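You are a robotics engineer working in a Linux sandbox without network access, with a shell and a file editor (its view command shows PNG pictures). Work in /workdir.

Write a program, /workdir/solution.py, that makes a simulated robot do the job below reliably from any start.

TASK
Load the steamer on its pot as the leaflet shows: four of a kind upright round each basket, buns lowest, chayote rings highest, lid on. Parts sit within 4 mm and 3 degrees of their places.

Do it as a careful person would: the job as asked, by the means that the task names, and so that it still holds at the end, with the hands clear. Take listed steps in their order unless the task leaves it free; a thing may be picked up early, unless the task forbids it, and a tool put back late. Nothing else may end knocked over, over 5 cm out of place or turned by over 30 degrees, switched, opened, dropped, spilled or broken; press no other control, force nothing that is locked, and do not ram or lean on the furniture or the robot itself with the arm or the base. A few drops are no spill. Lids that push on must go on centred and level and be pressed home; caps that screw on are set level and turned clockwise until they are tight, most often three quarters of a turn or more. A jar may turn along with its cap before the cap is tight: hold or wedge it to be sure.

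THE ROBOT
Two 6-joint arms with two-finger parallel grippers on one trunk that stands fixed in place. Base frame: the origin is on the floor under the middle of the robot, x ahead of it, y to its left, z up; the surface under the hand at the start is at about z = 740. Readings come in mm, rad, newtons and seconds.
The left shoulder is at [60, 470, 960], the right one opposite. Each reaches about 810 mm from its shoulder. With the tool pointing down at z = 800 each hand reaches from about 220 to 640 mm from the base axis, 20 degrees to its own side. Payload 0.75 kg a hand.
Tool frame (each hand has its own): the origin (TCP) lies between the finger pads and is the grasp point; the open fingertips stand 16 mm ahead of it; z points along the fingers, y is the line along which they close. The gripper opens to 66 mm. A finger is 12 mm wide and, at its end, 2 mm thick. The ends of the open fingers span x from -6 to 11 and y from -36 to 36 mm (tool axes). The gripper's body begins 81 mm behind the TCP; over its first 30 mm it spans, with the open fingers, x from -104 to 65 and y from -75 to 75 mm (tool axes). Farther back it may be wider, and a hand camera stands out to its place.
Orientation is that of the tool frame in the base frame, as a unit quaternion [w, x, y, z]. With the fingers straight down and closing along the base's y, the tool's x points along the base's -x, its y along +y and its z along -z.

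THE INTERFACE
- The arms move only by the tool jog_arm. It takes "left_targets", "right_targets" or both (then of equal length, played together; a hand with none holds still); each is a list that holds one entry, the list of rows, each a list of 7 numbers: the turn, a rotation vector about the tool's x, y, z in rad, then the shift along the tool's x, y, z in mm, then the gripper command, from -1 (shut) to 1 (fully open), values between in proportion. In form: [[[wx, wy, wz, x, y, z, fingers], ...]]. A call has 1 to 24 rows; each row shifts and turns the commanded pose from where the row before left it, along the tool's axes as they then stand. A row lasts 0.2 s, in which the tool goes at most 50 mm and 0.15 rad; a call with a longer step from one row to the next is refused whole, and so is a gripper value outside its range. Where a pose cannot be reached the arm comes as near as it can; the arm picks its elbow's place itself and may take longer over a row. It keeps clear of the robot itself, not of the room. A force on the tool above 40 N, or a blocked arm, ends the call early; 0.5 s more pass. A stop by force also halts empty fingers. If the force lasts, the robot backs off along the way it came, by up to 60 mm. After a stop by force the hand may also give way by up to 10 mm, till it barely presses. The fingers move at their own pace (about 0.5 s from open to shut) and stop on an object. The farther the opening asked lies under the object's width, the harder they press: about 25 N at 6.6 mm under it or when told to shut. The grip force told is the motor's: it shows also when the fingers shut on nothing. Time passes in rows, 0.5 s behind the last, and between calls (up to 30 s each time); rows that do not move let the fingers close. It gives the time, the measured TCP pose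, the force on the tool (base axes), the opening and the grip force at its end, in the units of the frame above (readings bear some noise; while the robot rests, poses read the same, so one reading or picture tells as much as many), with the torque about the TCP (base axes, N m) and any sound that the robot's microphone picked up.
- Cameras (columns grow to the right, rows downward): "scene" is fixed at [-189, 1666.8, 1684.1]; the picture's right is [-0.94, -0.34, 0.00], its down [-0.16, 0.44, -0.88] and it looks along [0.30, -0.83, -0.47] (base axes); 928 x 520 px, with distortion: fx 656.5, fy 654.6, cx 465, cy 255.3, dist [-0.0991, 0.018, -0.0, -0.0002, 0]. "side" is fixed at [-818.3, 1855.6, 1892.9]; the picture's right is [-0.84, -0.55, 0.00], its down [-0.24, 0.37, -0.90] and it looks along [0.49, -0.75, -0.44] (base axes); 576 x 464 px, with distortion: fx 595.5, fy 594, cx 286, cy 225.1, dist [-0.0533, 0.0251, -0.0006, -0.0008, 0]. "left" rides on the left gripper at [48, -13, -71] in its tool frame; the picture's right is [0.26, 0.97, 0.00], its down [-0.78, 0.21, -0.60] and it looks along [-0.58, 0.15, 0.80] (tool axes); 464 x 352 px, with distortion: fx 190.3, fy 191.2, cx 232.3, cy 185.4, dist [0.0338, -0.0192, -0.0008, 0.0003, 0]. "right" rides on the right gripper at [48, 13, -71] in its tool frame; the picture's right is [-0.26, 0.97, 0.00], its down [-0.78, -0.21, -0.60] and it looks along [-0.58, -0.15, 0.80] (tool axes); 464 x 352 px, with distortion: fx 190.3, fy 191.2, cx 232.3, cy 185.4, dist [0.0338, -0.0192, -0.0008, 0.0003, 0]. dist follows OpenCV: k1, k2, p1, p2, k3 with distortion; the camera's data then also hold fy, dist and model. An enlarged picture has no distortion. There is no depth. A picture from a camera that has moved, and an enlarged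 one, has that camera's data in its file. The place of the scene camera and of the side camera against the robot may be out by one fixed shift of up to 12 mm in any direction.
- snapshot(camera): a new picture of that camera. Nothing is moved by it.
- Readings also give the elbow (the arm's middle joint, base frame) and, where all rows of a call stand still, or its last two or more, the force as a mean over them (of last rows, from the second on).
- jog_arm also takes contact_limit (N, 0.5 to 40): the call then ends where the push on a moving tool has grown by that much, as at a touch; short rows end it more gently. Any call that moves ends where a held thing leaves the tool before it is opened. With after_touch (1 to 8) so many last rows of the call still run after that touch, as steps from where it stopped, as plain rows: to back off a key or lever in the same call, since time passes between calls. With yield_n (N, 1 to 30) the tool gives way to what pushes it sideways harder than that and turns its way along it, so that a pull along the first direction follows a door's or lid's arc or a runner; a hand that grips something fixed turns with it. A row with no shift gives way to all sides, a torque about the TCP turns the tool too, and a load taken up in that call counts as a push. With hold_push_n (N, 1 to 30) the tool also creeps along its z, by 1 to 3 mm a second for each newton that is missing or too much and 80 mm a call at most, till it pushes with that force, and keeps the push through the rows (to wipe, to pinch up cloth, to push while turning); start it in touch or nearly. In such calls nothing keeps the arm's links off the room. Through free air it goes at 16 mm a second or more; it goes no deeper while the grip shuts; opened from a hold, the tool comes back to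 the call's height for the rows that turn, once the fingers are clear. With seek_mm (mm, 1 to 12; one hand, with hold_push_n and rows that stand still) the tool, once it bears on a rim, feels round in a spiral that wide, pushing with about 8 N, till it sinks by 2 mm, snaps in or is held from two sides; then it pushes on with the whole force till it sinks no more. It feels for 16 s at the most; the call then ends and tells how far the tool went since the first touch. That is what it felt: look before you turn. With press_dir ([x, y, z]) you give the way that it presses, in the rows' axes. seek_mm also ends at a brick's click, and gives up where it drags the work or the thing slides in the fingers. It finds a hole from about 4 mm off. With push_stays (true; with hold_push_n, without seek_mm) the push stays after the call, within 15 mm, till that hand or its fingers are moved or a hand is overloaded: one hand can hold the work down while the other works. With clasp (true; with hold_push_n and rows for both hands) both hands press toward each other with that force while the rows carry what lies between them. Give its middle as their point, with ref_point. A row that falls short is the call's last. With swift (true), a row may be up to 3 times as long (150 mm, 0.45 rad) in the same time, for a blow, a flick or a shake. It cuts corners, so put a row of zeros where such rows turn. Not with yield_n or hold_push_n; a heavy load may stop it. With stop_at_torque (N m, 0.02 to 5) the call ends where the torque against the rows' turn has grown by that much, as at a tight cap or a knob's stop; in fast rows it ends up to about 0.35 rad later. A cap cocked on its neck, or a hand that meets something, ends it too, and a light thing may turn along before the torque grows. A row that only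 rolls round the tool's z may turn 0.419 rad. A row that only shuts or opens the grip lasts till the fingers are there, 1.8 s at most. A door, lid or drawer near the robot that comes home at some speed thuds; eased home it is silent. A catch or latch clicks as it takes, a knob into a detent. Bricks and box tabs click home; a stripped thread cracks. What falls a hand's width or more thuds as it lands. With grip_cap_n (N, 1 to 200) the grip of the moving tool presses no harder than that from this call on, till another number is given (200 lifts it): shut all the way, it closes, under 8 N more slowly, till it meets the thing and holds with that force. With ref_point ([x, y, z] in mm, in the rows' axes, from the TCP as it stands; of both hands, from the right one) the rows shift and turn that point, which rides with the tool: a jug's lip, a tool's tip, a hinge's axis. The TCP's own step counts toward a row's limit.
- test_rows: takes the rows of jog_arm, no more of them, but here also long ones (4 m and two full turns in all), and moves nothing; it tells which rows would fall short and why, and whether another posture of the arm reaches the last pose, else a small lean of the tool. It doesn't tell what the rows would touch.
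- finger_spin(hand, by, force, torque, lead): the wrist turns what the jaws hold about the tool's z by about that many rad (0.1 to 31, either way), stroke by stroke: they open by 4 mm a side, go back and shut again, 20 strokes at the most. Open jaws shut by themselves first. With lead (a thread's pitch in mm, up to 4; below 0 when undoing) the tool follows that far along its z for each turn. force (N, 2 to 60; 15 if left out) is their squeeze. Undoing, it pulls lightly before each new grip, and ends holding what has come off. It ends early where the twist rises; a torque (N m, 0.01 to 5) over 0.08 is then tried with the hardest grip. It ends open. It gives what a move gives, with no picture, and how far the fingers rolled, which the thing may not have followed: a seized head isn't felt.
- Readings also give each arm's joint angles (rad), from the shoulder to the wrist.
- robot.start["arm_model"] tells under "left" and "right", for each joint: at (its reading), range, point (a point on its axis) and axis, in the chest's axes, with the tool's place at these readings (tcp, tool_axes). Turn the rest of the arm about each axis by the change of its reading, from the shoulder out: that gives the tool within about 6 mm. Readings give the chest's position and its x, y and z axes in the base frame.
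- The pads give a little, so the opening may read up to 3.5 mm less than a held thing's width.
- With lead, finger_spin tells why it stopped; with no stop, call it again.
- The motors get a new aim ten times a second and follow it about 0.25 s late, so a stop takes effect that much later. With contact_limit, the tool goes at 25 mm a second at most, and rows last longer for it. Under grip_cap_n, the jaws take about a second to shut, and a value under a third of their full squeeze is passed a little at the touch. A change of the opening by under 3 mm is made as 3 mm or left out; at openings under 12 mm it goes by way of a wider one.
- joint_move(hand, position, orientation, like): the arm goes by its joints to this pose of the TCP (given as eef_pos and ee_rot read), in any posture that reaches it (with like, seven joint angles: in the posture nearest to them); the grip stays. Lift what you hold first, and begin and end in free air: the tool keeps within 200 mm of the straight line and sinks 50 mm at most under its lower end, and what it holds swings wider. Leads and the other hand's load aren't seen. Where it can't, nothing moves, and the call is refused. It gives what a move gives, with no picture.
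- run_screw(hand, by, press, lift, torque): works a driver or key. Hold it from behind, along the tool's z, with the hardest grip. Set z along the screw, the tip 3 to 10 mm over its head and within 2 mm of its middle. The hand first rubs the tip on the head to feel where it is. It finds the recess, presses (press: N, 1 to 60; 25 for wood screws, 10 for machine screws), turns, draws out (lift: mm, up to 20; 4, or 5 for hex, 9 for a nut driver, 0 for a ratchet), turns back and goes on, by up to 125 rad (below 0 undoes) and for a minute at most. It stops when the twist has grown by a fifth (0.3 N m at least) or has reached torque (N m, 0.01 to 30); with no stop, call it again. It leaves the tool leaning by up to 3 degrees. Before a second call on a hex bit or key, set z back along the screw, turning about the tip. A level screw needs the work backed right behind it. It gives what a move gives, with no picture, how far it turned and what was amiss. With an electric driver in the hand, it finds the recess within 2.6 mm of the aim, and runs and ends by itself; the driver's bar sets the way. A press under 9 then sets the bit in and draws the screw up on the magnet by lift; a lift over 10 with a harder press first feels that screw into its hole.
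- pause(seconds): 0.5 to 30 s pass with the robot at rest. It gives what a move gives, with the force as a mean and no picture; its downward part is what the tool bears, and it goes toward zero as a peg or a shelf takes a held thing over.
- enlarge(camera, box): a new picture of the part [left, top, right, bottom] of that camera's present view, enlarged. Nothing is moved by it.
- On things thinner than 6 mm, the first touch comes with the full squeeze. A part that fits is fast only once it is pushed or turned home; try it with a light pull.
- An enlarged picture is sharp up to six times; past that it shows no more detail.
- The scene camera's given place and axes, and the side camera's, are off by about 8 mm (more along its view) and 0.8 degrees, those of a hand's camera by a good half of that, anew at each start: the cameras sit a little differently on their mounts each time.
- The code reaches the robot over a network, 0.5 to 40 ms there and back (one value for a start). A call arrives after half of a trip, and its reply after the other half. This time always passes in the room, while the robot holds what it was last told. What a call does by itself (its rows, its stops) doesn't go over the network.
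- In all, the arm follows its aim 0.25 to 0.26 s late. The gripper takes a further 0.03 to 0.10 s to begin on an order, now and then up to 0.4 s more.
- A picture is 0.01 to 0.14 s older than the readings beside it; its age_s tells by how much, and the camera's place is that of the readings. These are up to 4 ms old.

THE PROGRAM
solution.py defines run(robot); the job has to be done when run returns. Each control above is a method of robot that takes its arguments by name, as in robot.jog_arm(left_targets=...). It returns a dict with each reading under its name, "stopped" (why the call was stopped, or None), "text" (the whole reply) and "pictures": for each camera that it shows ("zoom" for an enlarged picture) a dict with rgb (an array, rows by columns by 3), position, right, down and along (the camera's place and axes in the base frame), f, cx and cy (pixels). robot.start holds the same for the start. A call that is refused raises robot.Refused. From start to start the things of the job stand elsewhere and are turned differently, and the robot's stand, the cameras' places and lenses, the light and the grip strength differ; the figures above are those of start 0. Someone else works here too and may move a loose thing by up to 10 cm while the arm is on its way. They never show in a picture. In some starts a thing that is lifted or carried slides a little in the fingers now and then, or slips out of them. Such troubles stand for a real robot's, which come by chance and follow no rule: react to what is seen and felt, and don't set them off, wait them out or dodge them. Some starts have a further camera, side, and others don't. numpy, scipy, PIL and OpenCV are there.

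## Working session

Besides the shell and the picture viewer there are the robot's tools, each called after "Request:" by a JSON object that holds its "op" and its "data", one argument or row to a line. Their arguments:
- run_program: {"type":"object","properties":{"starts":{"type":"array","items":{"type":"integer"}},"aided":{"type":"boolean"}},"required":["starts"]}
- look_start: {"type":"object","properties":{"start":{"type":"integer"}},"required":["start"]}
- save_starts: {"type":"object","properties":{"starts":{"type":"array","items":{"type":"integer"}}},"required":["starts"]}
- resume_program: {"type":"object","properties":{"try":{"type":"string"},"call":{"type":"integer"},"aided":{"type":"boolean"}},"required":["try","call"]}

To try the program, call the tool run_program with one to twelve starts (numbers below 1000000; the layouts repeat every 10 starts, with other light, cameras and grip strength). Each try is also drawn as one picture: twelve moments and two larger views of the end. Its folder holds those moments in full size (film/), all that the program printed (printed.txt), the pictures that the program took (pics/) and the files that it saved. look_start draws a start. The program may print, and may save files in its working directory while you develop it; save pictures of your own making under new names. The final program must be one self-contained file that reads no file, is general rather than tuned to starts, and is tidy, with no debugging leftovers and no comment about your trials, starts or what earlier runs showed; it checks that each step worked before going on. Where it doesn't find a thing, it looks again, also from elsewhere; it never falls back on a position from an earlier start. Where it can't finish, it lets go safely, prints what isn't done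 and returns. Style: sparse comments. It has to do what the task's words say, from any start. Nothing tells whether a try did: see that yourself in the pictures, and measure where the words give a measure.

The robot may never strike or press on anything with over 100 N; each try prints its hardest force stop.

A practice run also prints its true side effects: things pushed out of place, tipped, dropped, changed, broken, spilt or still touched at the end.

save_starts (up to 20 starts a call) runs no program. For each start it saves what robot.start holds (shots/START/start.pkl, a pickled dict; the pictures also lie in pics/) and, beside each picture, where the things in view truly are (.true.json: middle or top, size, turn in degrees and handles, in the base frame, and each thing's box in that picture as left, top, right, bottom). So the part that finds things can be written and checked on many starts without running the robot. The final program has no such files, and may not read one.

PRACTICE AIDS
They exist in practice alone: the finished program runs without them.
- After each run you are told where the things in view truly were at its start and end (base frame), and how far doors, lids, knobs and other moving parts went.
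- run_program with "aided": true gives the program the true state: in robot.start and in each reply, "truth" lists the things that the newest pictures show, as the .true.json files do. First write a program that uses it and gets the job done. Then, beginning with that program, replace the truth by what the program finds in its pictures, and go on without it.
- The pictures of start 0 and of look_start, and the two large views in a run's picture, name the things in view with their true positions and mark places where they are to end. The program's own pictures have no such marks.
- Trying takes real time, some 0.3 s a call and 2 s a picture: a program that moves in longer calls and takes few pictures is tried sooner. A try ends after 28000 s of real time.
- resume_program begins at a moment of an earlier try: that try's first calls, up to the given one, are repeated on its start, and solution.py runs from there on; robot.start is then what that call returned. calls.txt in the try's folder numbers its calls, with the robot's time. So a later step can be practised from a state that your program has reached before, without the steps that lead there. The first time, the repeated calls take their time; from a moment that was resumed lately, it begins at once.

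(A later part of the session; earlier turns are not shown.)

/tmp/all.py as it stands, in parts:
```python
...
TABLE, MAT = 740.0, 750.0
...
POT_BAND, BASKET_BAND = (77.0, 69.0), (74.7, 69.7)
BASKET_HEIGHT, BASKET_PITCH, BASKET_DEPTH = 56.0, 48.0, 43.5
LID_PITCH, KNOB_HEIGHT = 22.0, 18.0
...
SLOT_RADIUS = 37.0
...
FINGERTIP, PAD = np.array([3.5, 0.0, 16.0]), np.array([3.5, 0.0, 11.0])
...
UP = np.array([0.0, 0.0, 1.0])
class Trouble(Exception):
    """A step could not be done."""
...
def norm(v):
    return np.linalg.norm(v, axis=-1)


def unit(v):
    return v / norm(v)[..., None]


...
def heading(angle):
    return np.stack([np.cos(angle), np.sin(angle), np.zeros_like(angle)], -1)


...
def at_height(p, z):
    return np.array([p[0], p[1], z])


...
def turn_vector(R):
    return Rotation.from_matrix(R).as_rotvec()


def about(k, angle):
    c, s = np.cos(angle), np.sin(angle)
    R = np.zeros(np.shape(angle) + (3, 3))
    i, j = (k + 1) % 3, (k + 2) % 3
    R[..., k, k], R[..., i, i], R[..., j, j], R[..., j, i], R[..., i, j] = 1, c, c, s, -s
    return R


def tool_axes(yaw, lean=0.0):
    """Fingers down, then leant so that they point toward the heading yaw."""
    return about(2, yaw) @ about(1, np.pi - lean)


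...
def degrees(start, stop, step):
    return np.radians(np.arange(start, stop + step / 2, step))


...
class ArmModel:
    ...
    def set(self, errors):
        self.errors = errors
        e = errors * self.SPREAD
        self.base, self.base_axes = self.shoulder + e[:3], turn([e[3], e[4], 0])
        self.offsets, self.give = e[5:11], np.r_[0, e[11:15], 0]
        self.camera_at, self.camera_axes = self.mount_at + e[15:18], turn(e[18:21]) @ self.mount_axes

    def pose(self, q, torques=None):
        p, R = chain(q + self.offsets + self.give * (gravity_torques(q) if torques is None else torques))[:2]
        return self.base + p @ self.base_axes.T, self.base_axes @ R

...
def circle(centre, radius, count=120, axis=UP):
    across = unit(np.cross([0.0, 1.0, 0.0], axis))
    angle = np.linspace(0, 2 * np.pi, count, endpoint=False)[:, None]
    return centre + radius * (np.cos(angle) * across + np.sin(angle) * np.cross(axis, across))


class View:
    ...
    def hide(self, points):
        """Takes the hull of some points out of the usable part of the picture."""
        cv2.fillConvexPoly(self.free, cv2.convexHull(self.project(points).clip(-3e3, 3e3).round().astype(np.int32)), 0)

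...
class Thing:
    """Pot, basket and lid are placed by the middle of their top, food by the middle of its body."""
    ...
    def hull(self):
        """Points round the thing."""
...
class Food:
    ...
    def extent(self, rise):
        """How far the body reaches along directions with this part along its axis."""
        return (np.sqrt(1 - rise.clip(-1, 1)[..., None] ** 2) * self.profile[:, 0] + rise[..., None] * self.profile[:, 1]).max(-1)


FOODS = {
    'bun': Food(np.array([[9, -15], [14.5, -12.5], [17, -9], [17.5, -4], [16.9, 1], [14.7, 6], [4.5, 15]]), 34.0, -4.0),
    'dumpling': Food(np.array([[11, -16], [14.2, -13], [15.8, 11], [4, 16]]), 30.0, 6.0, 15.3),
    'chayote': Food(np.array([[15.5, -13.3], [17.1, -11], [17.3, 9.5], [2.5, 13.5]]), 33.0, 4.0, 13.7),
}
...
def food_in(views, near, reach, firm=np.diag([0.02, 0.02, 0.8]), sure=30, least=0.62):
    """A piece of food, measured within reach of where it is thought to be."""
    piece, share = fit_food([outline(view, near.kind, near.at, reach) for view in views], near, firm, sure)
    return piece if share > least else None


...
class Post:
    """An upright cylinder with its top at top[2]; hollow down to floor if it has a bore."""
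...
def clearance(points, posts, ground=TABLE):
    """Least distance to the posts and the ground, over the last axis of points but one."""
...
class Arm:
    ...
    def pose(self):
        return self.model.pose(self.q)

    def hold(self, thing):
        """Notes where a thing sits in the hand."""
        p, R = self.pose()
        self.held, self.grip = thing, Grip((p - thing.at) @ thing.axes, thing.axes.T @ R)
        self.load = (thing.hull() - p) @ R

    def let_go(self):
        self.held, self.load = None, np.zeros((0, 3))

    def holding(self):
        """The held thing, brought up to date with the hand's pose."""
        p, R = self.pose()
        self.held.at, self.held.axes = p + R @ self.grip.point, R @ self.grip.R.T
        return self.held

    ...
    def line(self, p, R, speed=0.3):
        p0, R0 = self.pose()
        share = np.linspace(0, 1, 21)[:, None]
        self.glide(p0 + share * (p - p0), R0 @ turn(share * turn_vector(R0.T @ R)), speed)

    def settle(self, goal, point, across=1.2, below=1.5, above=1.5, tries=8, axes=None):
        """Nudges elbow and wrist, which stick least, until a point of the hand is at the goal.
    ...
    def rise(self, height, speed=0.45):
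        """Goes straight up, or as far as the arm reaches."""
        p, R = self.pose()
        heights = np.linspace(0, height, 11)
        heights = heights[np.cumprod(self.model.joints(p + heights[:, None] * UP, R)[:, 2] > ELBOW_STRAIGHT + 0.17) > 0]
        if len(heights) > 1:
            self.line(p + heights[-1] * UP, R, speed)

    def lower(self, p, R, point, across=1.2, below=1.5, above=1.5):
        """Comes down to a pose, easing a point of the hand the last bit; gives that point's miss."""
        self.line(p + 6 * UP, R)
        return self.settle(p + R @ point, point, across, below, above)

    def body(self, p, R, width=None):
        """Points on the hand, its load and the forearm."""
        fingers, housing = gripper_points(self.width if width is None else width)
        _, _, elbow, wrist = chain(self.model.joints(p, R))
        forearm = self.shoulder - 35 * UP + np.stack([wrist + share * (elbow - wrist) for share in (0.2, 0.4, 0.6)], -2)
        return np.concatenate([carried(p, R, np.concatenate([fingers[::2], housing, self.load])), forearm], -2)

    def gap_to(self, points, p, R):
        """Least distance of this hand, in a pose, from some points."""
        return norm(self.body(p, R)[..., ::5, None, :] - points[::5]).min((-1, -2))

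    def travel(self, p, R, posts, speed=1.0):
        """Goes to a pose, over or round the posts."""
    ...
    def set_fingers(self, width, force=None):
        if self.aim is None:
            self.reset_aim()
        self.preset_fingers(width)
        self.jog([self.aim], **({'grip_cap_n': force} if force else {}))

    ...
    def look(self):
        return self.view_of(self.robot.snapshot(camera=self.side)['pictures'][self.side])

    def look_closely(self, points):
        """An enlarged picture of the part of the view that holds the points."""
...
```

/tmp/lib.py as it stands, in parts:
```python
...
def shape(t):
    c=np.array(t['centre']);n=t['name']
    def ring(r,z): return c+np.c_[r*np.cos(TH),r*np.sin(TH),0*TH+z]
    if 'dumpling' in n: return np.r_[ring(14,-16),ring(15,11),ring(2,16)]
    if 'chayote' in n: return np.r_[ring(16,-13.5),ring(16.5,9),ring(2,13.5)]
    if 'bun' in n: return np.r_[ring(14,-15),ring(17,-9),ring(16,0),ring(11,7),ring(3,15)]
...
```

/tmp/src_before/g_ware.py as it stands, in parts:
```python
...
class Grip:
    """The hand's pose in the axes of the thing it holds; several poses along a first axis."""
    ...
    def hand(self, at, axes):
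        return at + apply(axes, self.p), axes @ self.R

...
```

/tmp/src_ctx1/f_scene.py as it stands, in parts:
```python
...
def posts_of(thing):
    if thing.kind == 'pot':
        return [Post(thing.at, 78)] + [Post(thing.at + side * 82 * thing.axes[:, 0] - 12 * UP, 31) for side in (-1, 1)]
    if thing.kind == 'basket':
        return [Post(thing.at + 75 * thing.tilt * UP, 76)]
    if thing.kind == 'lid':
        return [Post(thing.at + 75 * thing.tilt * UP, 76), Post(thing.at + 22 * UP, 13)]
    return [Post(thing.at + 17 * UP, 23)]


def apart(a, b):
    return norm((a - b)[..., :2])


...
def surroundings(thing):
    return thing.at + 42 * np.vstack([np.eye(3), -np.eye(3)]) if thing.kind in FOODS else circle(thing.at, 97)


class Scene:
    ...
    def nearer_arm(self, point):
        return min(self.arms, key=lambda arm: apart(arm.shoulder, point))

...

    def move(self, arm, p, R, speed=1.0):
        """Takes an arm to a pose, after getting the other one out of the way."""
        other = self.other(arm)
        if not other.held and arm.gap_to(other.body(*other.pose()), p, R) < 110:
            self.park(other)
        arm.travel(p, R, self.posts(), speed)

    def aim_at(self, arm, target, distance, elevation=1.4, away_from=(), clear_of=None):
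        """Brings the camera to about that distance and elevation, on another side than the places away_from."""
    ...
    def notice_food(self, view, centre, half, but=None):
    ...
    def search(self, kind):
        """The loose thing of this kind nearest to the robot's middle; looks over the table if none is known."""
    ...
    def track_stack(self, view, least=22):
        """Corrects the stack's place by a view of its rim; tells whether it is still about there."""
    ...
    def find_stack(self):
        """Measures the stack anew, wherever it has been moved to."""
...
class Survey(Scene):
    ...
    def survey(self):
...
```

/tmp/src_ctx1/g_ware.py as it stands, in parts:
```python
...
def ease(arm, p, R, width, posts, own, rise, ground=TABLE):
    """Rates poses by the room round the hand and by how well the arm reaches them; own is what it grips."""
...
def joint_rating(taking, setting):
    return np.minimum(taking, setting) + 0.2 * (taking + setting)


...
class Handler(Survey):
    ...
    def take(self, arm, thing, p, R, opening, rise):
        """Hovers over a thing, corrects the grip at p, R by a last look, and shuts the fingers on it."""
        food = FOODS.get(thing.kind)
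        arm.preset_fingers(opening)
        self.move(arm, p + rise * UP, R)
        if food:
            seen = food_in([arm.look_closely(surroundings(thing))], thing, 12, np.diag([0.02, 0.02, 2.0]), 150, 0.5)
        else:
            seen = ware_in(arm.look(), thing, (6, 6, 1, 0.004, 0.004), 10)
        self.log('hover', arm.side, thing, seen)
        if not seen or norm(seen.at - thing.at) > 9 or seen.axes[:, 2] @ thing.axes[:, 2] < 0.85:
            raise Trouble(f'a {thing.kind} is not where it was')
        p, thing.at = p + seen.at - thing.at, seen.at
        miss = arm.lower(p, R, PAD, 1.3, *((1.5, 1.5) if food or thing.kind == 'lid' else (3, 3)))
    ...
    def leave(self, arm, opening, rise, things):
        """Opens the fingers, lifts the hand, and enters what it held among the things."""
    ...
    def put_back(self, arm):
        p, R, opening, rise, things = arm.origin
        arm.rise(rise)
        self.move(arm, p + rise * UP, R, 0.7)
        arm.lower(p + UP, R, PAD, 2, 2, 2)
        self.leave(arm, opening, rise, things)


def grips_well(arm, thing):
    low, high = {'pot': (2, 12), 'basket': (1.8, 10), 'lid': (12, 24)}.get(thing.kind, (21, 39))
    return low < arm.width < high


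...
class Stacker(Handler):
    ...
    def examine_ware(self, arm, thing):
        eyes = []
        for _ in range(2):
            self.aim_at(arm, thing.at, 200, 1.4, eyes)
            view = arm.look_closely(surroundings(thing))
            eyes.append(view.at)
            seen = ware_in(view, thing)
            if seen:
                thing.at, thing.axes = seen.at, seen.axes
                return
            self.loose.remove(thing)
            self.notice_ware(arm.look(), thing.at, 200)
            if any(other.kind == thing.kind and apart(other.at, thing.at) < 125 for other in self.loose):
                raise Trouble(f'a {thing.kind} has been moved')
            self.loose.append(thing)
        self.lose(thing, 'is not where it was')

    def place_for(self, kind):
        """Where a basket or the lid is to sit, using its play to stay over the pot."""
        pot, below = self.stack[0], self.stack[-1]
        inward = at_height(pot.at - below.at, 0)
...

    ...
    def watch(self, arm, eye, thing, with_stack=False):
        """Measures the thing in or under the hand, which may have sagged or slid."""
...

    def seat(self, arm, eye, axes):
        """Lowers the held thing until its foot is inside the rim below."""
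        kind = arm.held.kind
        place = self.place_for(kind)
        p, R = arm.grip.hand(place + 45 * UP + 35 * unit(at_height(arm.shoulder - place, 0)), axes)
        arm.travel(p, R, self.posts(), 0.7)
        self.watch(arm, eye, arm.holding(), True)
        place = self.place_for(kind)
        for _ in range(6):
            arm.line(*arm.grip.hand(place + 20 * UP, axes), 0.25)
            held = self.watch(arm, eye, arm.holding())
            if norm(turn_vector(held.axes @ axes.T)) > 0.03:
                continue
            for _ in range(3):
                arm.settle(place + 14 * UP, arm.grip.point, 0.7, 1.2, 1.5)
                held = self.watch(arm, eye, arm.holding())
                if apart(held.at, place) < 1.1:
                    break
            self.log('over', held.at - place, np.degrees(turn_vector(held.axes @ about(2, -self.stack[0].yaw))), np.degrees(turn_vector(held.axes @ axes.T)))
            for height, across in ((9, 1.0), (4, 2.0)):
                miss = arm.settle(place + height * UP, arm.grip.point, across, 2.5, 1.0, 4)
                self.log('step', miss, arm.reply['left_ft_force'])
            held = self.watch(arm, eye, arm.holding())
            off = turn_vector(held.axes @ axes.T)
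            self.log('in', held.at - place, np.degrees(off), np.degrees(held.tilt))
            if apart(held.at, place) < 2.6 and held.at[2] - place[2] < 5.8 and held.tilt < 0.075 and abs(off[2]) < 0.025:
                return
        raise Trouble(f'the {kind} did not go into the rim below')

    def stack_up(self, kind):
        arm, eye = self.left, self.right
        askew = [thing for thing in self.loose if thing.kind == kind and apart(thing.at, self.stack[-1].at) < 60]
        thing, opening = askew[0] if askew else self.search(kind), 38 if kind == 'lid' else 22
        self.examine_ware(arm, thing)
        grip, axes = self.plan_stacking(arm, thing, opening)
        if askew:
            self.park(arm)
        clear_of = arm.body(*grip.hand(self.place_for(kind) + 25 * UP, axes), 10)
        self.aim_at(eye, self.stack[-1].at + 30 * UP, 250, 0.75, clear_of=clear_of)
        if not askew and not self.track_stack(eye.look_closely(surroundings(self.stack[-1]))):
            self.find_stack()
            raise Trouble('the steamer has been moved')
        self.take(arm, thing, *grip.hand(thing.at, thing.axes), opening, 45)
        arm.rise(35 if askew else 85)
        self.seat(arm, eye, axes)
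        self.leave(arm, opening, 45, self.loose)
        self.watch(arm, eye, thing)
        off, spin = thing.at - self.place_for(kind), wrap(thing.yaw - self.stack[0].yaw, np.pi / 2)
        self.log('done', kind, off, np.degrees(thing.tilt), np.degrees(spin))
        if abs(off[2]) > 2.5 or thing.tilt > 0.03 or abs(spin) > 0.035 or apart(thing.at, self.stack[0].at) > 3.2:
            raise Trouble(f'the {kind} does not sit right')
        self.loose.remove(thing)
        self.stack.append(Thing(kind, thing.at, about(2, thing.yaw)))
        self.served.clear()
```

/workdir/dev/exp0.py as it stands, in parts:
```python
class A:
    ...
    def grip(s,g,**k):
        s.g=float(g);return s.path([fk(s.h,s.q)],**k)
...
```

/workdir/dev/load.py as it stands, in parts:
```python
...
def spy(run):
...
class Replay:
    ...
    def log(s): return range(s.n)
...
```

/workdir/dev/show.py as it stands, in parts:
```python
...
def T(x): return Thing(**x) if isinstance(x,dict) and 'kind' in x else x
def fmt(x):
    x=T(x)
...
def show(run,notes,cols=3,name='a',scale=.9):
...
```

View /workdir/v/a.png

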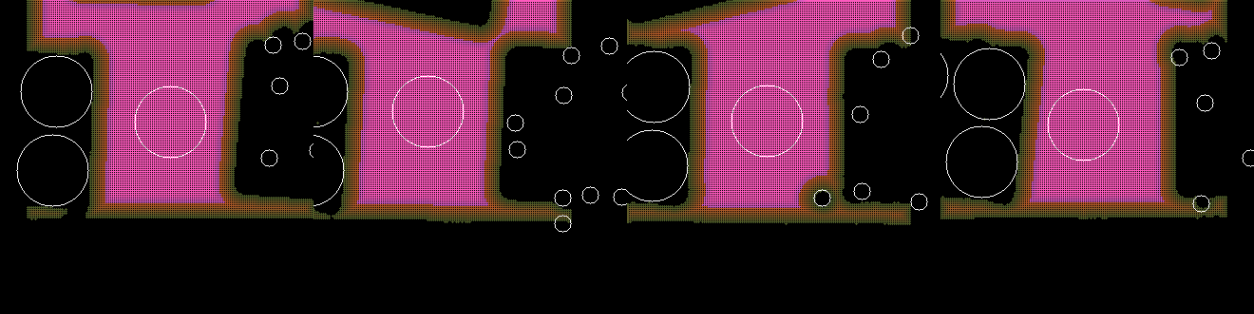

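```bash
cd /workdir && python3 - <<'E'
s=open('src/f_scene.py').read()
s=s.replace('''    def move(self, arm, p, R, speed=1.0):
        """Takes an arm to a pose, after getting the other one out of the way."""
        other = self.other(arm)
        if not other.held and arm.gap_to(other.body(*other.pose()), p, R) < 110:
''','''    def move(self, arm, p, R, speed=1.0, gap=110):
        """Takes an arm to a pose, after getting the other one out of the way."""
        other = self.other(arm)
        if not other.held and arm.gap_to(other.body(*other.pose()), p, R) < gap:
''')
s=s.replace("return [Post(thing.at + 17 * UP, 23)]","return [Post(thing.at + 14 * UP, FOODS[thing.kind].width / 2 + 1 + 5 * np.sin(thing.tilt))]")
open('src/f_scene.py','w').write(s)
s=open('src/g_ware.py').read()
s=s.replace("self.move(arm, p + rise * UP, R)\n        if food:","self.move(arm, p + rise * UP, R, gap=110 if food else 35)\n        if food:")
s=s.replace("self.aim_at(arm, thing.at, 200, 1.4, eyes)","self.aim_at(arm, thing.at, 200, 1.3, eyes)")
a=s.index("    def seat(");b=s.index("    def stack_up(")
s=s[:a]+'''    def seat(self, arm, eye, axes):
        """Lowers the held thing until its foot is inside the rim below."""
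        kind = arm.held.kind
        depth = BASKET_HEIGHT if kind == 'basket' else LID_PITCH + 8
        place = self.place_for(kind)
        p, R = arm.grip.hand(place + 45 * UP + 35 * unit(at_height(arm.shoulder - place, 0)), axes)
        arm.travel(p, R, self.posts(), 0.7)
        self.watch(arm, eye, arm.holding(), True)
        seat = self.place_for(kind) - depth * UP

        def steer(height, *tolerances):
            foot = arm.grip.point - depth * arm.grip.R[2]
            return arm.settle(seat + height * UP, foot, *tolerances, axes=axes @ arm.grip.R)

        def misfit():
            held = self.watch(arm, eye, arm.holding())
            return held.at - depth * held.axes[:, 2] - seat, turn_vector(held.axes @ axes.T)

        for _ in range(6):
            arm.line(*arm.grip.hand(seat + 20 * UP + depth * axes[:, 2], axes), 0.25)
            if norm(misfit()[1]) > 0.03:
                continue
            for _ in range(3):
                steer(14, 0.7, 1.2, 1.5)
                shift, spin = misfit()
                if norm(shift[:2]) < 1.1 and abs(spin[2]) < 0.016:
                    break
            self.log('over', shift, np.degrees(spin))
            for height, across in ((9, 1.0), (4, 2.0)):
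                miss = steer(height, across, 2.5, 1.0, 4)
                self.log('step', miss, arm.reply['left_ft_force'])
            shift, spin = misfit()
            self.log('in', shift, np.degrees(spin), np.degrees(arm.held.tilt))
            if norm(shift[:2]) < 2.6 and shift[2] < 5.8 and arm.held.tilt < 0.075 and abs(spin[2]) < 0.025:
                return
        raise Trouble(f'the {kind} did not go into the rim below')

'''+s[b:]
open('src/g_ware.py','w').write(s)
E
cat > src/h_food.py <<'E'


# ---------------------------------------------------------------- serving the food

YAWS, LEANS, ASLANT = degrees(0, 350, 10), degrees(-45, 60, 5), 0.22
GAPS = np.array([2.5, 6.0, 10.0, 15.0])


def food_grips(kind, leans):
    R = tool_axes(*np.meshgrid(YAWS, leans, indexing='ij'))
    return Grip(FOODS[kind].grip * UP - R @ PAD, R)


def opening_for(kind):
    return FOODS[kind].width + 8


@dataclass
class Options:
    """For each lean of the hand against a piece's axis, the best pose and its rating."""
    rating: np.ndarray
    p: np.ndarray
    R: np.ndarray

    @classmethod
    def best_of(cls, rating, p, R):
        count = rating.shape[-1]
        best = rating.reshape(-1, count).argmax(0), np.arange(count)
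        return cls(rating.reshape(-1, count)[best], p.reshape(-1, count, 3)[best], R.reshape(-1, count, 3, 3)[best])


class Server(Stacker):

    def slots(self, kind):
        pot, top = self.stack[0], self.stack[-1]
        middle = at_height((pot.at + top.at) / 2, top.at[2] - BASKET_DEPTH + FOODS[kind].foot)
        return middle + SLOT_RADIUS * heading(pot.yaw + degrees(45, 315, 90))

    def in_place(self, piece, kind):
        return piece.kind == kind and piece.tilt < ASLANT and apart(self.slots(kind), piece.at).min() < self.tolerance

    def basket_posts(self, pieces):
        top = self.stack[-1].at
        return [Post(top, BASKET_BAND[0], BASKET_BAND[1], top[2] - BASKET_DEPTH)] + [posts_of(piece)[0] for piece in pieces]

    def ways_to_take(self, arm, piece, leans=LEANS):
        p, R = food_grips(piece.kind, leans).hand(piece.at, piece.axes)
        posts = self.basket_posts(other for other in self.served if other is not piece) if piece in self.served else self.posts(piece)
        ground = piece.at[2] - FOODS[piece.kind].extent(-piece.axes[2, 2:])[0]
        rating = ease(arm, p, R, opening_for(piece.kind), posts, [], 50, ground + 7 * (piece.tilt > ASLANT and ground < MAT - 3))
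        return Options.best_of(rating - 12 * np.abs(R[..., 2, 1]), p, R)

    def ways_to_set(self, arm, kind, place, posts):
        p, R = food_grips(kind, LEANS).hand(place + GAPS[:, None, None, None] * UP, np.eye(3))
        R = np.broadcast_to(R, p.shape + (3,))
        rating = ease(arm, p, R, opening_for(kind), posts, [], 50)
        return Options.best_of(rating - 0.4 * (GAPS - GAPS[0])[:, None, None], p, R)

    def slot_ratings(self, kind):
        """How well each arm can fill each slot when the other three are full."""
        pieces = [Thing(kind, slot, np.eye(3)) for slot in self.slots(kind)]
        return np.array([[self.ways_to_set(arm, kind, piece.at, self.basket_posts(set(pieces) - {piece})).rating.max()
                          for piece in pieces] for arm in self.arms])

    def relay_spot(self, piece):
        """Bare table that both hands reach."""
        points, room = self.bare
        cost = np.max([apart(points, arm.shoulder) for arm in self.arms], 0) + 1e3 * (points[:, 0] < 225)
        cost += 6 * (50 - room).clip(0) + 4 * (160 - apart(points, self.stack[0].at)).clip(0) + 1e3 * (room < 28)
        for thing in self.loose:
            if thing is not piece:
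                cost += 8 * ((70 if thing.kind in FOODS else 130) - apart(points, thing.at)).clip(0)
        if not len(cost) or cost.min() > 1200:
            raise Trouble('there is no room to put food down')
        return points[cost.argmin()] + FOODS[piece.kind].foot * UP

    def examine_food(self, arm, piece):
        """Measures a loose piece from the side, and from other sides too if it lies askew."""
        views = []
        for _ in range(3):
            self.aim_at(arm, piece.at, 160, 0.9, [view.at for view in views])
            views.append(arm.look_closely(surroundings(piece)))
            seen = food_in(views[-2:], piece, 18, np.diag([0.02, 0.02, 0.15]), 10)
            self.log('examine', arm.side, piece, seen)
            if not seen:
                views[-1] = arm.look()
                self.loose.remove(piece)
                self.notice_food(views[-1], piece.at, 160)
                if any(other.kind == piece.kind and apart(other.at, piece.at) < 115 for other in self.loose) or len(views) > 1:
                    raise Trouble(f'a {piece.kind} is not where it was')
                self.loose.append(piece)
                continue
            piece.at, piece.axes = seen.at, seen.axes
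            if piece.tilt < 0.15 or len(views) > 1:
                break
        if piece.tilt < ASLANT:
            piece.axes = np.eye(3)
        self.notice_food(arm.look(), piece.at, 120, piece)

    def in_hand(self, arm, view):
        """Measures where the piece sits between the fingers."""
        piece, (p, R) = arm.holding(), arm.pose()
        seen = food_in([view], piece, 8, R.T * [[0.05], [3.0], [0.5]], 300, 0.45)
        self.log('hand', piece, seen, None if not seen else (seen.at - piece.at) @ R)
        if seen and norm(seen.at - piece.at) < 10:
            piece.at = seen.at
            arm.hold(piece)
        view.hide(piece.hull())

    def set_aside(self, arm, piece):
        """Stands a piece on the table between the hands, as nearly upright as it can be turned."""
        spot, leans = self.relay_spot(piece), degrees(-110, 110, 5) if piece.tilt > ASLANT else LEANS
        taking, setting = self.ways_to_take(arm, piece, leans), self.ways_to_set(arm, piece.kind, spot, self.posts(piece))
        slant = np.abs(leans[:, None] - LEANS)
        rating = joint_rating(taking.rating[:, None], setting.rating) - 9 * slant - 99 * (np.minimum(taking.rating[:, None], setting.rating) < -4)
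        i, j = np.unravel_index(rating.argmax(), rating.shape)
        self.log('aside', arm.side, piece, spot, taking.rating[i], setting.rating[j], np.degrees([leans[i], LEANS[j]]))
        if rating.max() < -50:
            raise Trouble(f'no grip was found for a {piece.kind}')
        self.take(arm, piece, taking.p[i], taking.R[i], opening_for(piece.kind), 50)
        arm.rise(60)
        p, R = setting.p[j], setting.R[j]
        self.move(arm, p + 50 * UP, R, 0.8)
        if clearance(np.array([spot]), [post for thing in self.newcomers(arm, spot) for post in posts_of(thing)], 0) < 35:
            raise Trouble('the place for putting food down is taken')
        arm.lower(p, R, PAD, 3, 1.5, 2)
        self.leave(arm, opening_for(piece.kind), 50, self.loose)
        piece.at, piece.axes = at_height(piece.at, spot[2]), np.eye(3)

    def newcomers(self, arm, spot):
        view = arm.look()
        self.in_hand(arm, view)
        self.notice_food(view, spot, 70)
        return self.loose

    def set_in_basket(self, arm, piece, index, p, R):
        """Lowers the held piece to its slot, the hand's pose at p, R being corrected by sight."""
        kind, arm_point = piece.kind, None
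        offset = p + R @ (PAD - FOODS[kind].grip * R[2]) - self.slots(kind)[index]
        self.move(arm, p + 50 * UP, R, 0.8)
        view = arm.look()
        self.in_hand(arm, view)
        before = self.stack[-1].at
        if not self.track_stack(view):
            raise Trouble('the steamer is not where it was')
        self.log('rim', self.stack[-1].at - before)
        goal = self.slots(kind)[index] + offset
        miss = arm.lower(goal - R @ arm.grip.point, R, arm.grip.point, 0.8, 1.5, 1.5)
        self.log('slot', arm.side, index, miss, arm.holding().at - self.slots(kind)[index])
        if norm(miss) > 5:
            raise Trouble(f'a {kind} did not get down into the basket')
        self.leave(arm, opening_for(kind), 50, self.served)
        piece.at, piece.axes = at_height(piece.at, self.slots(kind)[index][2]), np.eye(3)
        view = arm.look()
        self.track_stack(view)
        seen = food_in([view], piece, 12, np.diag([0.02, 0.02, 2.0]), 100, 0.45)
        self.log('left', piece, seen, None if not seen else seen.at - self.slots(kind)[index])
        if seen:
            piece.at, piece.axes = seen.at, seen.axes if seen.tilt > 2 * ASLANT else np.eye(3)

    def serve(self, kind, ratings):
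        """Brings one piece a step nearer to its slot."""
        slots = self.slots(kind)
        astray = [piece for piece in self.served if not self.in_place(piece, kind)]
        piece = astray[0] if astray else self.search(kind)
        if not astray:
            self.examine_food(self.nearer_arm(piece.at - [0, 60, 0]), piece)
        free = [i for i in np.argsort(ratings.max(0)) if all(apart(other.at, slots[i]) > 30 for other in self.served if other is not piece)]
        if astray:
            free.sort(key=lambda i: apart(piece.at, slots[i]) > 15)
        plans = []
        if piece.kind == kind and piece.tilt < ASLANT and free:
            posts = self.basket_posts(other for other in self.served if other is not piece)
            for arm, able in zip(self.arms, ratings[:, free[0]]):
                if able > ratings[:, free[0]].max() - 1:
                    taking, setting = self.ways_to_take(arm, piece), self.ways_to_set(arm, kind, slots[free[0]], posts)
                    rating = joint_rating(taking.rating, setting.rating)
                    i = rating.argmax()
                    if taking.rating[i] > -3 and setting.rating[i] > setting.rating.max() - 2:
                        plans.append((rating[i], arm, (taking.p[i], taking.R[i]), (setting.p[i], setting.R[i]), taking.rating[i], setting.rating[i], LEANS[i]))
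        if not plans:
            return self.set_aside(max(self.arms, key=lambda arm: self.ways_to_take(arm, piece).rating.max()), piece)
        _, arm, taking, setting, *rest = max(plans, key=lambda plan: plan[0])
        self.log('direct', arm.side, piece, free[0], rest)
        self.take(arm, piece, *taking, opening_for(kind), 50)
        arm.rise(60)
        self.set_in_basket(arm, piece, free[0], *setting)

    def check_basket(self):
        """Looks into the top basket and notes what lies there."""
        top = self.stack[-1]
        arm = self.nearer_arm(top.at)
        self.aim_at(arm, top.at - 20 * UP, 200, 1.45)
        view = arm.look_closely(circle(top.at, 90))
        if not self.track_stack(view):
            self.find_stack()
            raise Trouble('the steamer has been moved')
        seen = [food_in([view], piece, 12, np.diag([0.02, 0.02, 2.0]), 100, 0.45) for piece in self.served]
        self.log('check', [None if not s else s.at - p.at for p, s in zip(self.served, seen)], *seen)
E
cat > dev/exp5.py <<'E'

QUIET = ('watch', 'plan', 'hover', 'cal', 'down', 'shut', 'step', 'world', 'over', 'in', 'examine', 'hand', 'aside', 'rim', 'slot', 'left', 'direct', 'check')
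def go(robot):
    s = Server(robot); s.tolerance = 30
    s.survey()
    s.log('cal', s.left.model.errors, s.right.model.errors); s.log('world', s.stack, s.loose, s.bare)
    print(''.join(sorted(t.kind[:2] for t in s.loose)), s.stack[0].at, round(np.degrees(s.stack[0].yaw), 1), robot.t)
    def attempt(f, *a):
        try: f(*a); return True
        except Trouble as e:
            print('T', len(robot.log), e)
            for arm in s.arms:
                if arm.held:
                    arm.set_fingers(0)
                    if grips_well(arm, arm.held): s.put_back(arm)
                    else: arm.let_go()
                else: arm.rise(50)
    for kind in FOODS:
        for k in range(3):
            if attempt(s.stack_up, 'basket'): break
        else: return
        ratings = s.slot_ratings(kind); print(ratings.max(0), ratings.argmax(0))
        for k in range(14):
            if len(s.served) == 4: break
            attempt(s.serve, kind, ratings)
        attempt(s.check_basket)
    print(robot.t)
E
dev/build.sh spy exp5 && cat > /tmp/v4.py <<'E'
exec(open('/workdir/dev/show.py').read().split("if __name__")[0])
d=spy('014_start8');w=[n for n in d['notes'] if n[1]=='world'][0]
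class Rb: start=d['start']
s=Server(Rb);s.log=lambda *a:print(*[fmt(x) for x in a])
s.stack=[T(x) for x in w[2]];s.loose=[T(x) for x in w[3]];s.bare=w[4];s.unexplored=[]
s.stack.append(Thing('basket',s.stack[0].at+48*UP,s.stack[0].axes))
POT={0:(466,77,-11),1:(481,23,-91),2:(508,93,-107),3:(554,121,-88),4:(481,135,76),5:(493,39,-173),6:(542,-19,-90),7:(389,103,-6),8:(474,22,-3),9:(481,-34,9),61:(497,-19,-90),62:(502,-40,-90)}
p=[t for t in s.loose if t.kind=='bun'][0];t=time.time();print(s.relay_spot(p),s.ways_to_take(s.right,p).rating,time.time()-t)
for k,(x,y,yaw) in POT.items():
    o=''
    for lev,kind in enumerate(FOODS):
        s.stack=[Thing('pot',np.array([x,y,810.]),about(2,np.radians(yaw))),Thing('basket',np.array([x,y,858.+48*lev]),np.eye(3))]
        t=time.time();r=s.slot_ratings(kind);o+=' | '+' '.join('%5.1f%s'%(a,'LR'[b]) for a,b in zip(r.max(0),r.argmax(0)))
    print(k,o,round(time.time()-t,1))
E
python3 /tmp/v4.py
```

```text
1985 solution.py
[329.66 -15.88 755.  ] [-24.66 -10.18   4.39   4.71   4.82   4.93   5.05   5.16   5.28   5.4    5.27   5.14   5.02   4.9    4.78   4.66   4.55   4.43   4.33  -0.02  -8.77 -17.43] 0.031270742416381836
0  |   3.2L   3.2L   3.2L   1.9L |   5.1L   5.4L   5.3L   5.1L |   3.8L   4.9L   3.9L   4.1L 0.2
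1  |  -0.2L   0.5L   0.9L   0.6L |   4.7L   4.7L   4.8L   4.8L |   2.0L   2.6L   1.2L   3.2L 0.2
2  |   1.6L   0.6L   3.7L   3.0L |   4.9L   5.0L   5.4L   4.9L |   3.4L   3.5L   4.4L   2.6L 0.2
3  |   0.3L   0.6L   1.9L   0.6L |   4.8L   4.9L   5.2L   4.8L |   2.5L   3.7L   2.5L   2.3L 0.1
4  |   3.9L   3.9L   3.9L   3.9L |   5.4L   5.4L   5.4L   5.4L |   5.3L   5.3L   5.1L   5.3L 0.2
5  |   0.5L   0.3L   0.3L   1.5L |   4.8L   4.7L   4.8L   5.1L |   3.5L   1.9L   2.1L   1.8L 0.1
6  |  -2.6R  -3.0L  -2.4L  -2.2R |   0.8R   1.4R   0.4R   0.7R |  -2.4R  -1.1R  -2.4R  -2.0R 0.1
7  |   3.9L   3.9L   3.9L   3.9L |   5.4L   5.4L   5.4L   5.4L |   5.3L   5.3L   5.3L   5.2L 0.4
8  |   0.3L   1.6L   0.5L   0.3L |   4.8L   5.2L   4.8L   4.7L |   2.4L   1.8L   3.2L   1.9L 0.2
9  |   0.3R   0.6R   1.6R   0.6R |   4.8R   4.8R   5.2R   4.9R |   2.9R   2.6R   1.9R   3.9R 0.2
61  |   0.1R  -1.0R   0.2R  -0.7R |   4.6R   3.6R   4.7R   3.6R |   0.9R   0.8R   1.1R  -0.1R 0.1
62  |   0.6R  -0.2R   0.6R   0.3R |   4.7R   4.4R   4.7R   4.5R |   2.5R   1.6R   2.4R   0.8R 0.1
```

Request:
{"op": "run_program", "data": {
  "starts": [0,1,4,9],
  "aided": true
}}

```text
start 0: the program ran to its end; ended at 1193 s after 712 calls; force stops 0; side effects: none; picture: runs/015_start0/film.png
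truly, at the start (base frame, mm): small steamer pot middle [466.0, 77.0, 775.0], turned -11.0 degrees; small bamboo basket middle [334.0, 336.0, 778.0], turned -91.0 degrees; white bun middle [497.0, -170.0, 765.0], turned -8.0 degrees; white bun middle [281.0, -222.0, 765.0], turned 173.0 degrees; white bun middle [612.0, -219.0, 755.0], turned 43.0 degrees; white bun middle [439.0, -378.0, 765.0], turned 111.0 degrees; small bamboo basket middle [500.0, 333.0, 778.0], turned -66.0 degrees; yellow pork dumpling middle [570.0, -282.0, 766.0], turned 102.0 degrees; yellow pork dumpling middle [488.0, -292.0, 766.0], turned 87.0 degrees; yellow pork dumpling middle [351.0, -378.0, 766.0], turned 96.0 degrees; yellow pork dumpling middle [536.0, -364.0, 766.0], turned -62.0 degrees; small bamboo basket middle [336.0, 502.0, 778.0], turned -41.0 degrees; stuffed chayote ring middle [464.0, -73.0, 763.0], turned 30.0 degrees; stuffed chayote ring middle [284.0, -98.0, 763.0], turned -69.0 degrees; stuffed chayote ring middle [343.0, -181.0, 763.0], turned -39.0 degrees; stuffed chayote ring middle [278.0, -407.0, 758.0], turned 35.0 degrees
truly, at the end (base frame, mm): small steamer pot middle [466.0, 77.0, 775.0], turned -11.0 degrees; small bamboo basket middle [465.0, 78.0, 830.0], turned 167.0 degrees; white bun middle [435.0, 57.0, 829.0], turned 13.0 degrees; white bun middle [488.0, 47.0, 829.0], turned 180.0 degrees; white bun middle [444.0, 110.0, 829.0], turned 162.0 degrees; white bun middle [497.0, 97.0, 829.0], turned -35.0 degrees; small bamboo basket middle [466.0, 78.0, 878.0], turned 167.0 degrees; yellow pork dumpling middle [436.0, 55.0, 878.0], turned 64.0 degrees; yellow pork dumpling middle [487.0, 48.0, 878.0], turned 101.0 degrees; yellow pork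 dumpling middle [497.0, 98.0, 878.0], turned -56.0 degrees; yellow pork dumpling middle [446.0, 108.0, 878.0], turned -119.0 degrees; small bamboo basket middle [466.0, 77.0, 926.0], turned 168.0 degrees; stuffed chayote ring middle [498.0, 97.0, 923.0], turned -42.0 degrees; stuffed chayote ring middle [485.0, 47.0, 923.0], turned -14.0 degrees; stuffed chayote ring middle [435.0, 53.0, 923.0], turned -3.0 degrees; stuffed chayote ring middle [278.0, -407.0, 758.0], turned 35.0 degrees
babababubububuchchchchdudududuli [451.7  76.8 810. ] 168.8 166.5
done basket [-1.1  0.6 -0.7] 0.6390520634915894 0.16723220659940352
[3.2 2.1 3.3 3.2] [0 0 0 0]
T 131 a bun is not where it was
T 264 a bun is not where it was
done basket [ 0.   0.  -0.5] 0.3904070260701738 -0.14962844882712453
[5.4 5.2 5.4 5.4] [0 0 0 0]
done basket [ 0.  -0.1 -0.8] 0.3868774856244822 0.4698001415612415
[4.8 4.6 4.7 5.2] [0 0 0 0]
T 684 the right arm cannot follow its path
T 688 the right arm cannot follow its path
T 691 the right arm cannot follow its path
T 694 the right arm cannot follow its path
T 697 the right arm cannot follow its path
T 700 the right arm cannot follow its path
T 703 the right arm cannot follow its path
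T 706 the right arm cannot follow its path
T 709 the right arm cannot follow its path
1193.1

start 1: the program ran to its end; ended at 697 s after 406 calls; force stops 0; side effects: none; picture: runs/015_start1/film.png
truly, at the start (base frame, mm): small steamer pot middle [481.0, 23.0, 775.0], turned -91.0 degrees; small bamboo basket middle [341.0, 272.0, 778.0], turned -95.0 degrees; white bun middle [286.0, -293.0, 765.0], turned 163.0 degrees; white bun middle [329.0, -111.0, 765.0], turned -103.0 degrees; white bun middle [367.0, -305.0, 765.0], turned -165.0 degrees; white bun middle [374.0, -429.0, 765.0], turned 20.0 degrees; small bamboo basket middle [506.0, 259.0, 778.0], turned -70.0 degrees; yellow pork dumpling middle [580.0, -348.0, 766.0], turned 34.0 degrees; yellow pork dumpling middle [447.0, -401.0, 766.0], turned 78.0 degrees; yellow pork dumpling middle [566.0, -262.0, 766.0], turned -92.0 degrees; yellow pork dumpling middle [512.0, -226.0, 766.0], turned -78.0 degrees; small bamboo basket middle [354.0, 438.0, 778.0], turned -45.0 degrees; stuffed chayote ring middle [417.0, -163.0, 763.0], turned -110.0 degrees; stuffed chayote ring middle [342.0, -367.0, 763.0], turned 104.0 degrees; stuffed chayote ring middle [260.0, -379.0, 759.0], turned 135.0 degrees; stuffed chayote ring middle [558.0, -148.0, 763.0], turned 55.0 degrees
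truly, at the end (base frame, mm): small steamer pot middle [481.0, 23.0, 775.0], turned -91.0 degrees; small bamboo basket middle [481.0, 23.0, 830.0], turned -91.0 degrees; white bun middle [454.0, -3.0, 829.0], turned -122.0 degrees; white bun middle [510.0, -3.0, 829.0], turned -27.0 degrees; white bun middle [506.0, 47.0, 829.0], turned 24.0 degrees; white bun middle [453.0, 51.0, 829.0], turned -15.0 degrees; small bamboo basket middle [481.0, 23.0, 878.0], turned 89.0 degrees; yellow pork dumpling middle [580.0, -348.0, 766.0], turned 34.0 degrees; yellow pork dumpling middle [447.0, -401.0, 766.0], turned 78.0 degrees; yellow pork dumpling middle [566.0, -262.0, 766.0], turned -92.0 degrees; yellow pork dumpling middle [512.0, -226.0, 766.0], turned -78.0 degrees; small bamboo basket middle [373.0, 434.0, 778.0], turned 12.0 degrees; stuffed chayote ring middle [417.0, -163.0, 763.0], turned -110.0 degrees; stuffed chayote ring middle [342.0, -367.0, 763.0], turned 104.0 degrees; stuffed chayote ring middle [260.0, -379.0, 759.0], turned 135.0 degrees; stuffed chayote ring middle [558.0, -148.0, 763.0], turned 55.0 degrees
babababubububuchchchchduli [485.7  32.1 810. ] 90.0 156.1
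done basket [ 0.3  0.1 -0.3] 0.10744700231891077 -0.21124068902331009
[1.  0.6 0.5 0.6] [0 0 0 0]
done basket [-0.1 -0.9  1. ] 0.28994823241426904 0.251485033859413
[5.1 4.8 4.7 4.8] [0 0 0 0]
T 287 a dumpling is not where it was
T 296 a dumpling is not where it was
T 303 a dumpling is not where it was
T 310 a dumpling is not where it was
T 317 a dumpling is not where it was
T 324 a dumpling is not where it was
T 331 a dumpling is not where it was
T 338 a dumpling is not where it was
T 345 a dumpling is not where it was
T 352 a dumpling is not where it was
T 359 a dumpling is not where it was
T 366 a dumpling is not where it was
T 373 a dumpling is not where it was
T 380 a dumpling is not where it was
T 390 a basket is not where it was
T 395 a basket has been moved
T 404 a basket is not where it was

start 4: the program ran to its end; ended at 1095 s after 758 calls; force stops 1, the hardest at 40 N; side effects: none; picture: runs/015_start4/film.png
truly, at the start (base frame, mm): small steamer pot middle [481.0, 135.0, 775.0], turned 76.0 degrees; small bamboo basket middle [351.0, 384.0, 778.0], turned -92.0 degrees; white bun middle [292.0, -116.0, 765.0], turned 166.0 degrees; white bun middle [281.0, -46.0, 765.0], turned -158.0 degrees; white bun middle [323.0, -175.0, 765.0], turned 37.0 degrees; white bun middle [630.0, -95.0, 753.0], turned 115.0 degrees; small bamboo basket middle [517.0, 379.0, 778.0], turned -67.0 degrees; yellow pork dumpling middle [447.0, -21.0, 766.0], turned 92.0 degrees; yellow pork dumpling middle [284.0, -252.0, 766.0], turned 152.0 degrees; yellow pork dumpling middle [497.0, -375.0, 755.0], turned -174.0 degrees; yellow pork dumpling middle [523.0, -165.0, 766.0], turned 77.0 degrees; small bamboo basket middle [356.0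, 550.0, 778.0], turned -42.0 degrees; stuffed chayote ring middle [420.0, -105.0, 763.0], turned 104.0 degrees; stuffed chayote ring middle [355.0, -291.0, 763.0], turned -93.0 degrees; stuffed chayote ring middle [610.0, -216.0, 753.0], turned 74.0 degrees; stuffed chayote ring middle [425.0, -176.0, 763.0], turned 172.0 degrees
truly, at the end (base frame, mm): small steamer pot middle [481.0, 135.0, 775.0], turned 76.0 degrees; small bamboo basket middle [482.0, 135.0, 830.0], turned -104.0 degrees; white bun middle [501.0, 103.0, 829.0], turned -145.0 degrees; white bun middle [450.0, 115.0, 829.0], turned -149.0 degrees; white bun middle [462.0, 166.0, 829.0], turned -83.0 degrees; white bun middle [630.0, -95.0, 753.0], turned 115.0 degrees; small bamboo basket middle [481.0, 134.0, 878.0], turned 76.0 degrees; yellow pork dumpling middle [461.0, 166.0, 878.0], turned 172.0 degrees; yellow pork dumpling middle [500.0, 102.0, 878.0], turned -100.0 degrees; yellow pork dumpling middle [512.0, 155.0, 878.0], turned 44.0 degrees; yellow pork dumpling middle [450.0, 115.0, 878.0], turned 112.0 degrees; small bamboo basket middle [481.0, 134.0, 926.0], turned 76.0 degrees; stuffed chayote ring middle [502.0, 105.0, 923.0], turned 113.0 degrees; stuffed chayote ring middle [355.0, -291.0, 763.0], turned -93.0 degrees; stuffed chayote ring middle [610.0, -216.0, 753.0], turned 74.0 degrees; stuffed chayote ring middle [441.0, -106.0, 763.0], turned -164.0 degrees
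babababubububuchchchchduduli [481.5 126.6 810. ] 75.6 127.9
done basket [0.4 0.4 0.3] 0.19447596693672092 0.3167394594690224
[4.1 4.1 4.1 4.3] [0 0 0 0]
T 172 no grip was found for a bun
T 179 no grip was found for a bun
T 186 no grip was found for a bun
T 193 no grip was found for a bun
T 200 no grip was found for a bun
T 206 no grip was found for a bun
T 212 no grip was found for a bun
T 218 no grip was found for a bun
T 224 no grip was found for a bun
T 230 no grip was found for a bun
done basket [-0.8 -1.   1. ] 0.07449621670438063 0.06286949860978633
[5.4 5.5 5.3 5.4] [0 0 0 0]
T 400 a dumpling is not where it was
T 407 a dumpling is not where it was
T 414 a dumpling is not where it was
T 421 a dumpling is not where it was
T 455 the hand did not get down to a dumpling
T 474 the hand did not get down to a dumpling
T 485 the left arm was stopped: stopped in row 3 (left hand): the force on the tool passed its limit at 40 N (the readings are from after the stop); the commanded pose is now the measured one
done basket [ 0.3 -1.7  0.6] 0.25541988138238303 -0.06401023028864687
[5.3 5.3 5.2 5.2] [0 0 0 0]
T 571 the hand did not get down to a chayote
T 587 the hand did not get down to a chayote
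T 603 the hand did not get down to a chayote
T 619 the hand did not get down to a chayote
T 635 the hand did not get down to a chayote
T 650 the hand did not get down to a chayote
T 665 the hand did not get down to a chayote
T 680 the hand did not get down to a chayote
T 695 the hand did not get down to a chayote
T 710 the hand did not get down to a chayote
T 725 the hand did not get down to a chayote
T 740 the hand did not get down to a chayote
T 755 the hand did not get down to a chayote
1095.3

start 9: the program ran to its end; ended at 1312 s after 732 calls; force stops 0; side effects: none; picture: runs/015_start9/film.png
truly, at the start (base frame, mm): small steamer pot middle [481.0, -34.0, 775.0], turned 9.0 degrees; small bamboo basket middle [381.0, 214.0, 778.0], turned -93.0 degrees; white bun middle [292.0, -443.0, 759.0], turned 94.0 degrees; white bun middle [505.0, -493.0, 765.0], turned 9.0 degrees; white bun middle [402.0, -239.0, 765.0], turned 96.0 degrees; white bun middle [402.0, -483.0, 765.0], turned 174.0 degrees; small bamboo basket middle [547.0, 206.0, 778.0], turned -68.0 degrees; yellow pork dumpling middle [638.0, -251.0, 766.0], turned -70.0 degrees; yellow pork dumpling middle [668.0, -442.0, 755.0], turned -88.0 degrees; yellow pork dumpling middle [341.0, -503.0, 756.0], turned 160.0 degrees; yellow pork dumpling middle [489.0, -411.0, 766.0], turned -168.0 degrees; small bamboo basket middle [356.0, 455.0, 775.0], turned 3.0 degrees; stuffed chayote ring middle [652.0, -312.0, 759.0], turned 108.0 degrees; stuffed chayote ring middle [553.0, -261.0, 763.0], turned -93.0 degrees; stuffed chayote ring middle [419.0, -342.0, 763.0], turned -103.0 degrees; stuffed chayote ring middle [589.0, -495.0, 763.0], turned -177.0 degrees
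truly, at the end (base frame, mm): small steamer pot middle [481.0, -34.0, 775.0], turned 9.0 degrees; small bamboo basket middle [481.0, -33.0, 830.0], turned -171.0 degrees; white bun middle [292.0, -443.0, 759.0], turned 94.0 degrees; white bun middle [451.0, -11.0, 829.0], turned 102.0 degrees; white bun middle [511.0, -59.0, 829.0], turned -117.0 degrees; white bun middle [501.0, -5.0, 829.0], turned -147.0 degrees; small bamboo basket middle [548.0, 213.0, 778.0], turned -75.0 degrees; yellow pork dumpling middle [638.0, -251.0, 766.0], turned -70.0 degrees; yellow pork dumpling middle [668.0, -442.0, 755.0], turned -88.0 degrees; yellow pork dumpling middle [341.0, -503.0, 756.0], turned 160.0 degrees; yellow pork dumpling middle [489.0, -411.0, 766.0], turned -168.0 degrees; small bamboo basket middle [357.0, 457.0, 775.0], turned 2.0 degrees; stuffed chayote ring middle [652.0, -312.0, 759.0], turned 108.0 degrees; stuffed chayote ring middle [553.0, -261.0, 763.0], turned -93.0 degrees; stuffed chayote ring middle [419.0, -342.0, 763.0], turned -103.0 degrees; stuffed chayote ring middle [589.0, -495.0, 763.0], turned -177.0 degrees
babababubububuchchchchduli [488.3 -26.  810. ] 9.7 153.1
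T 78 a basket is not where it was
done basket [ 0.2  1.5 -0.5] 0.07109001810289661 0.16166992980165634
[0.6 0.6 0.7 0.6] [1 1 1 1]
T 137 a bun is not where it was
T 242 no bun was found
T 291 no bun was found
T 340 no bun was found
T 389 no bun was found
T 438 no bun was found
T 488 no bun was found
T 538 no bun was found
T 587 no bun was found
T 636 no bun was found
T 685 no bun was found
T 700 the left arm was stopped: stopped in row 6 (left hand): the held thing left the tool; the commanded pose is now the measured one
T 717 the left arm cannot follow its path
T 730 a basket has been moved
```

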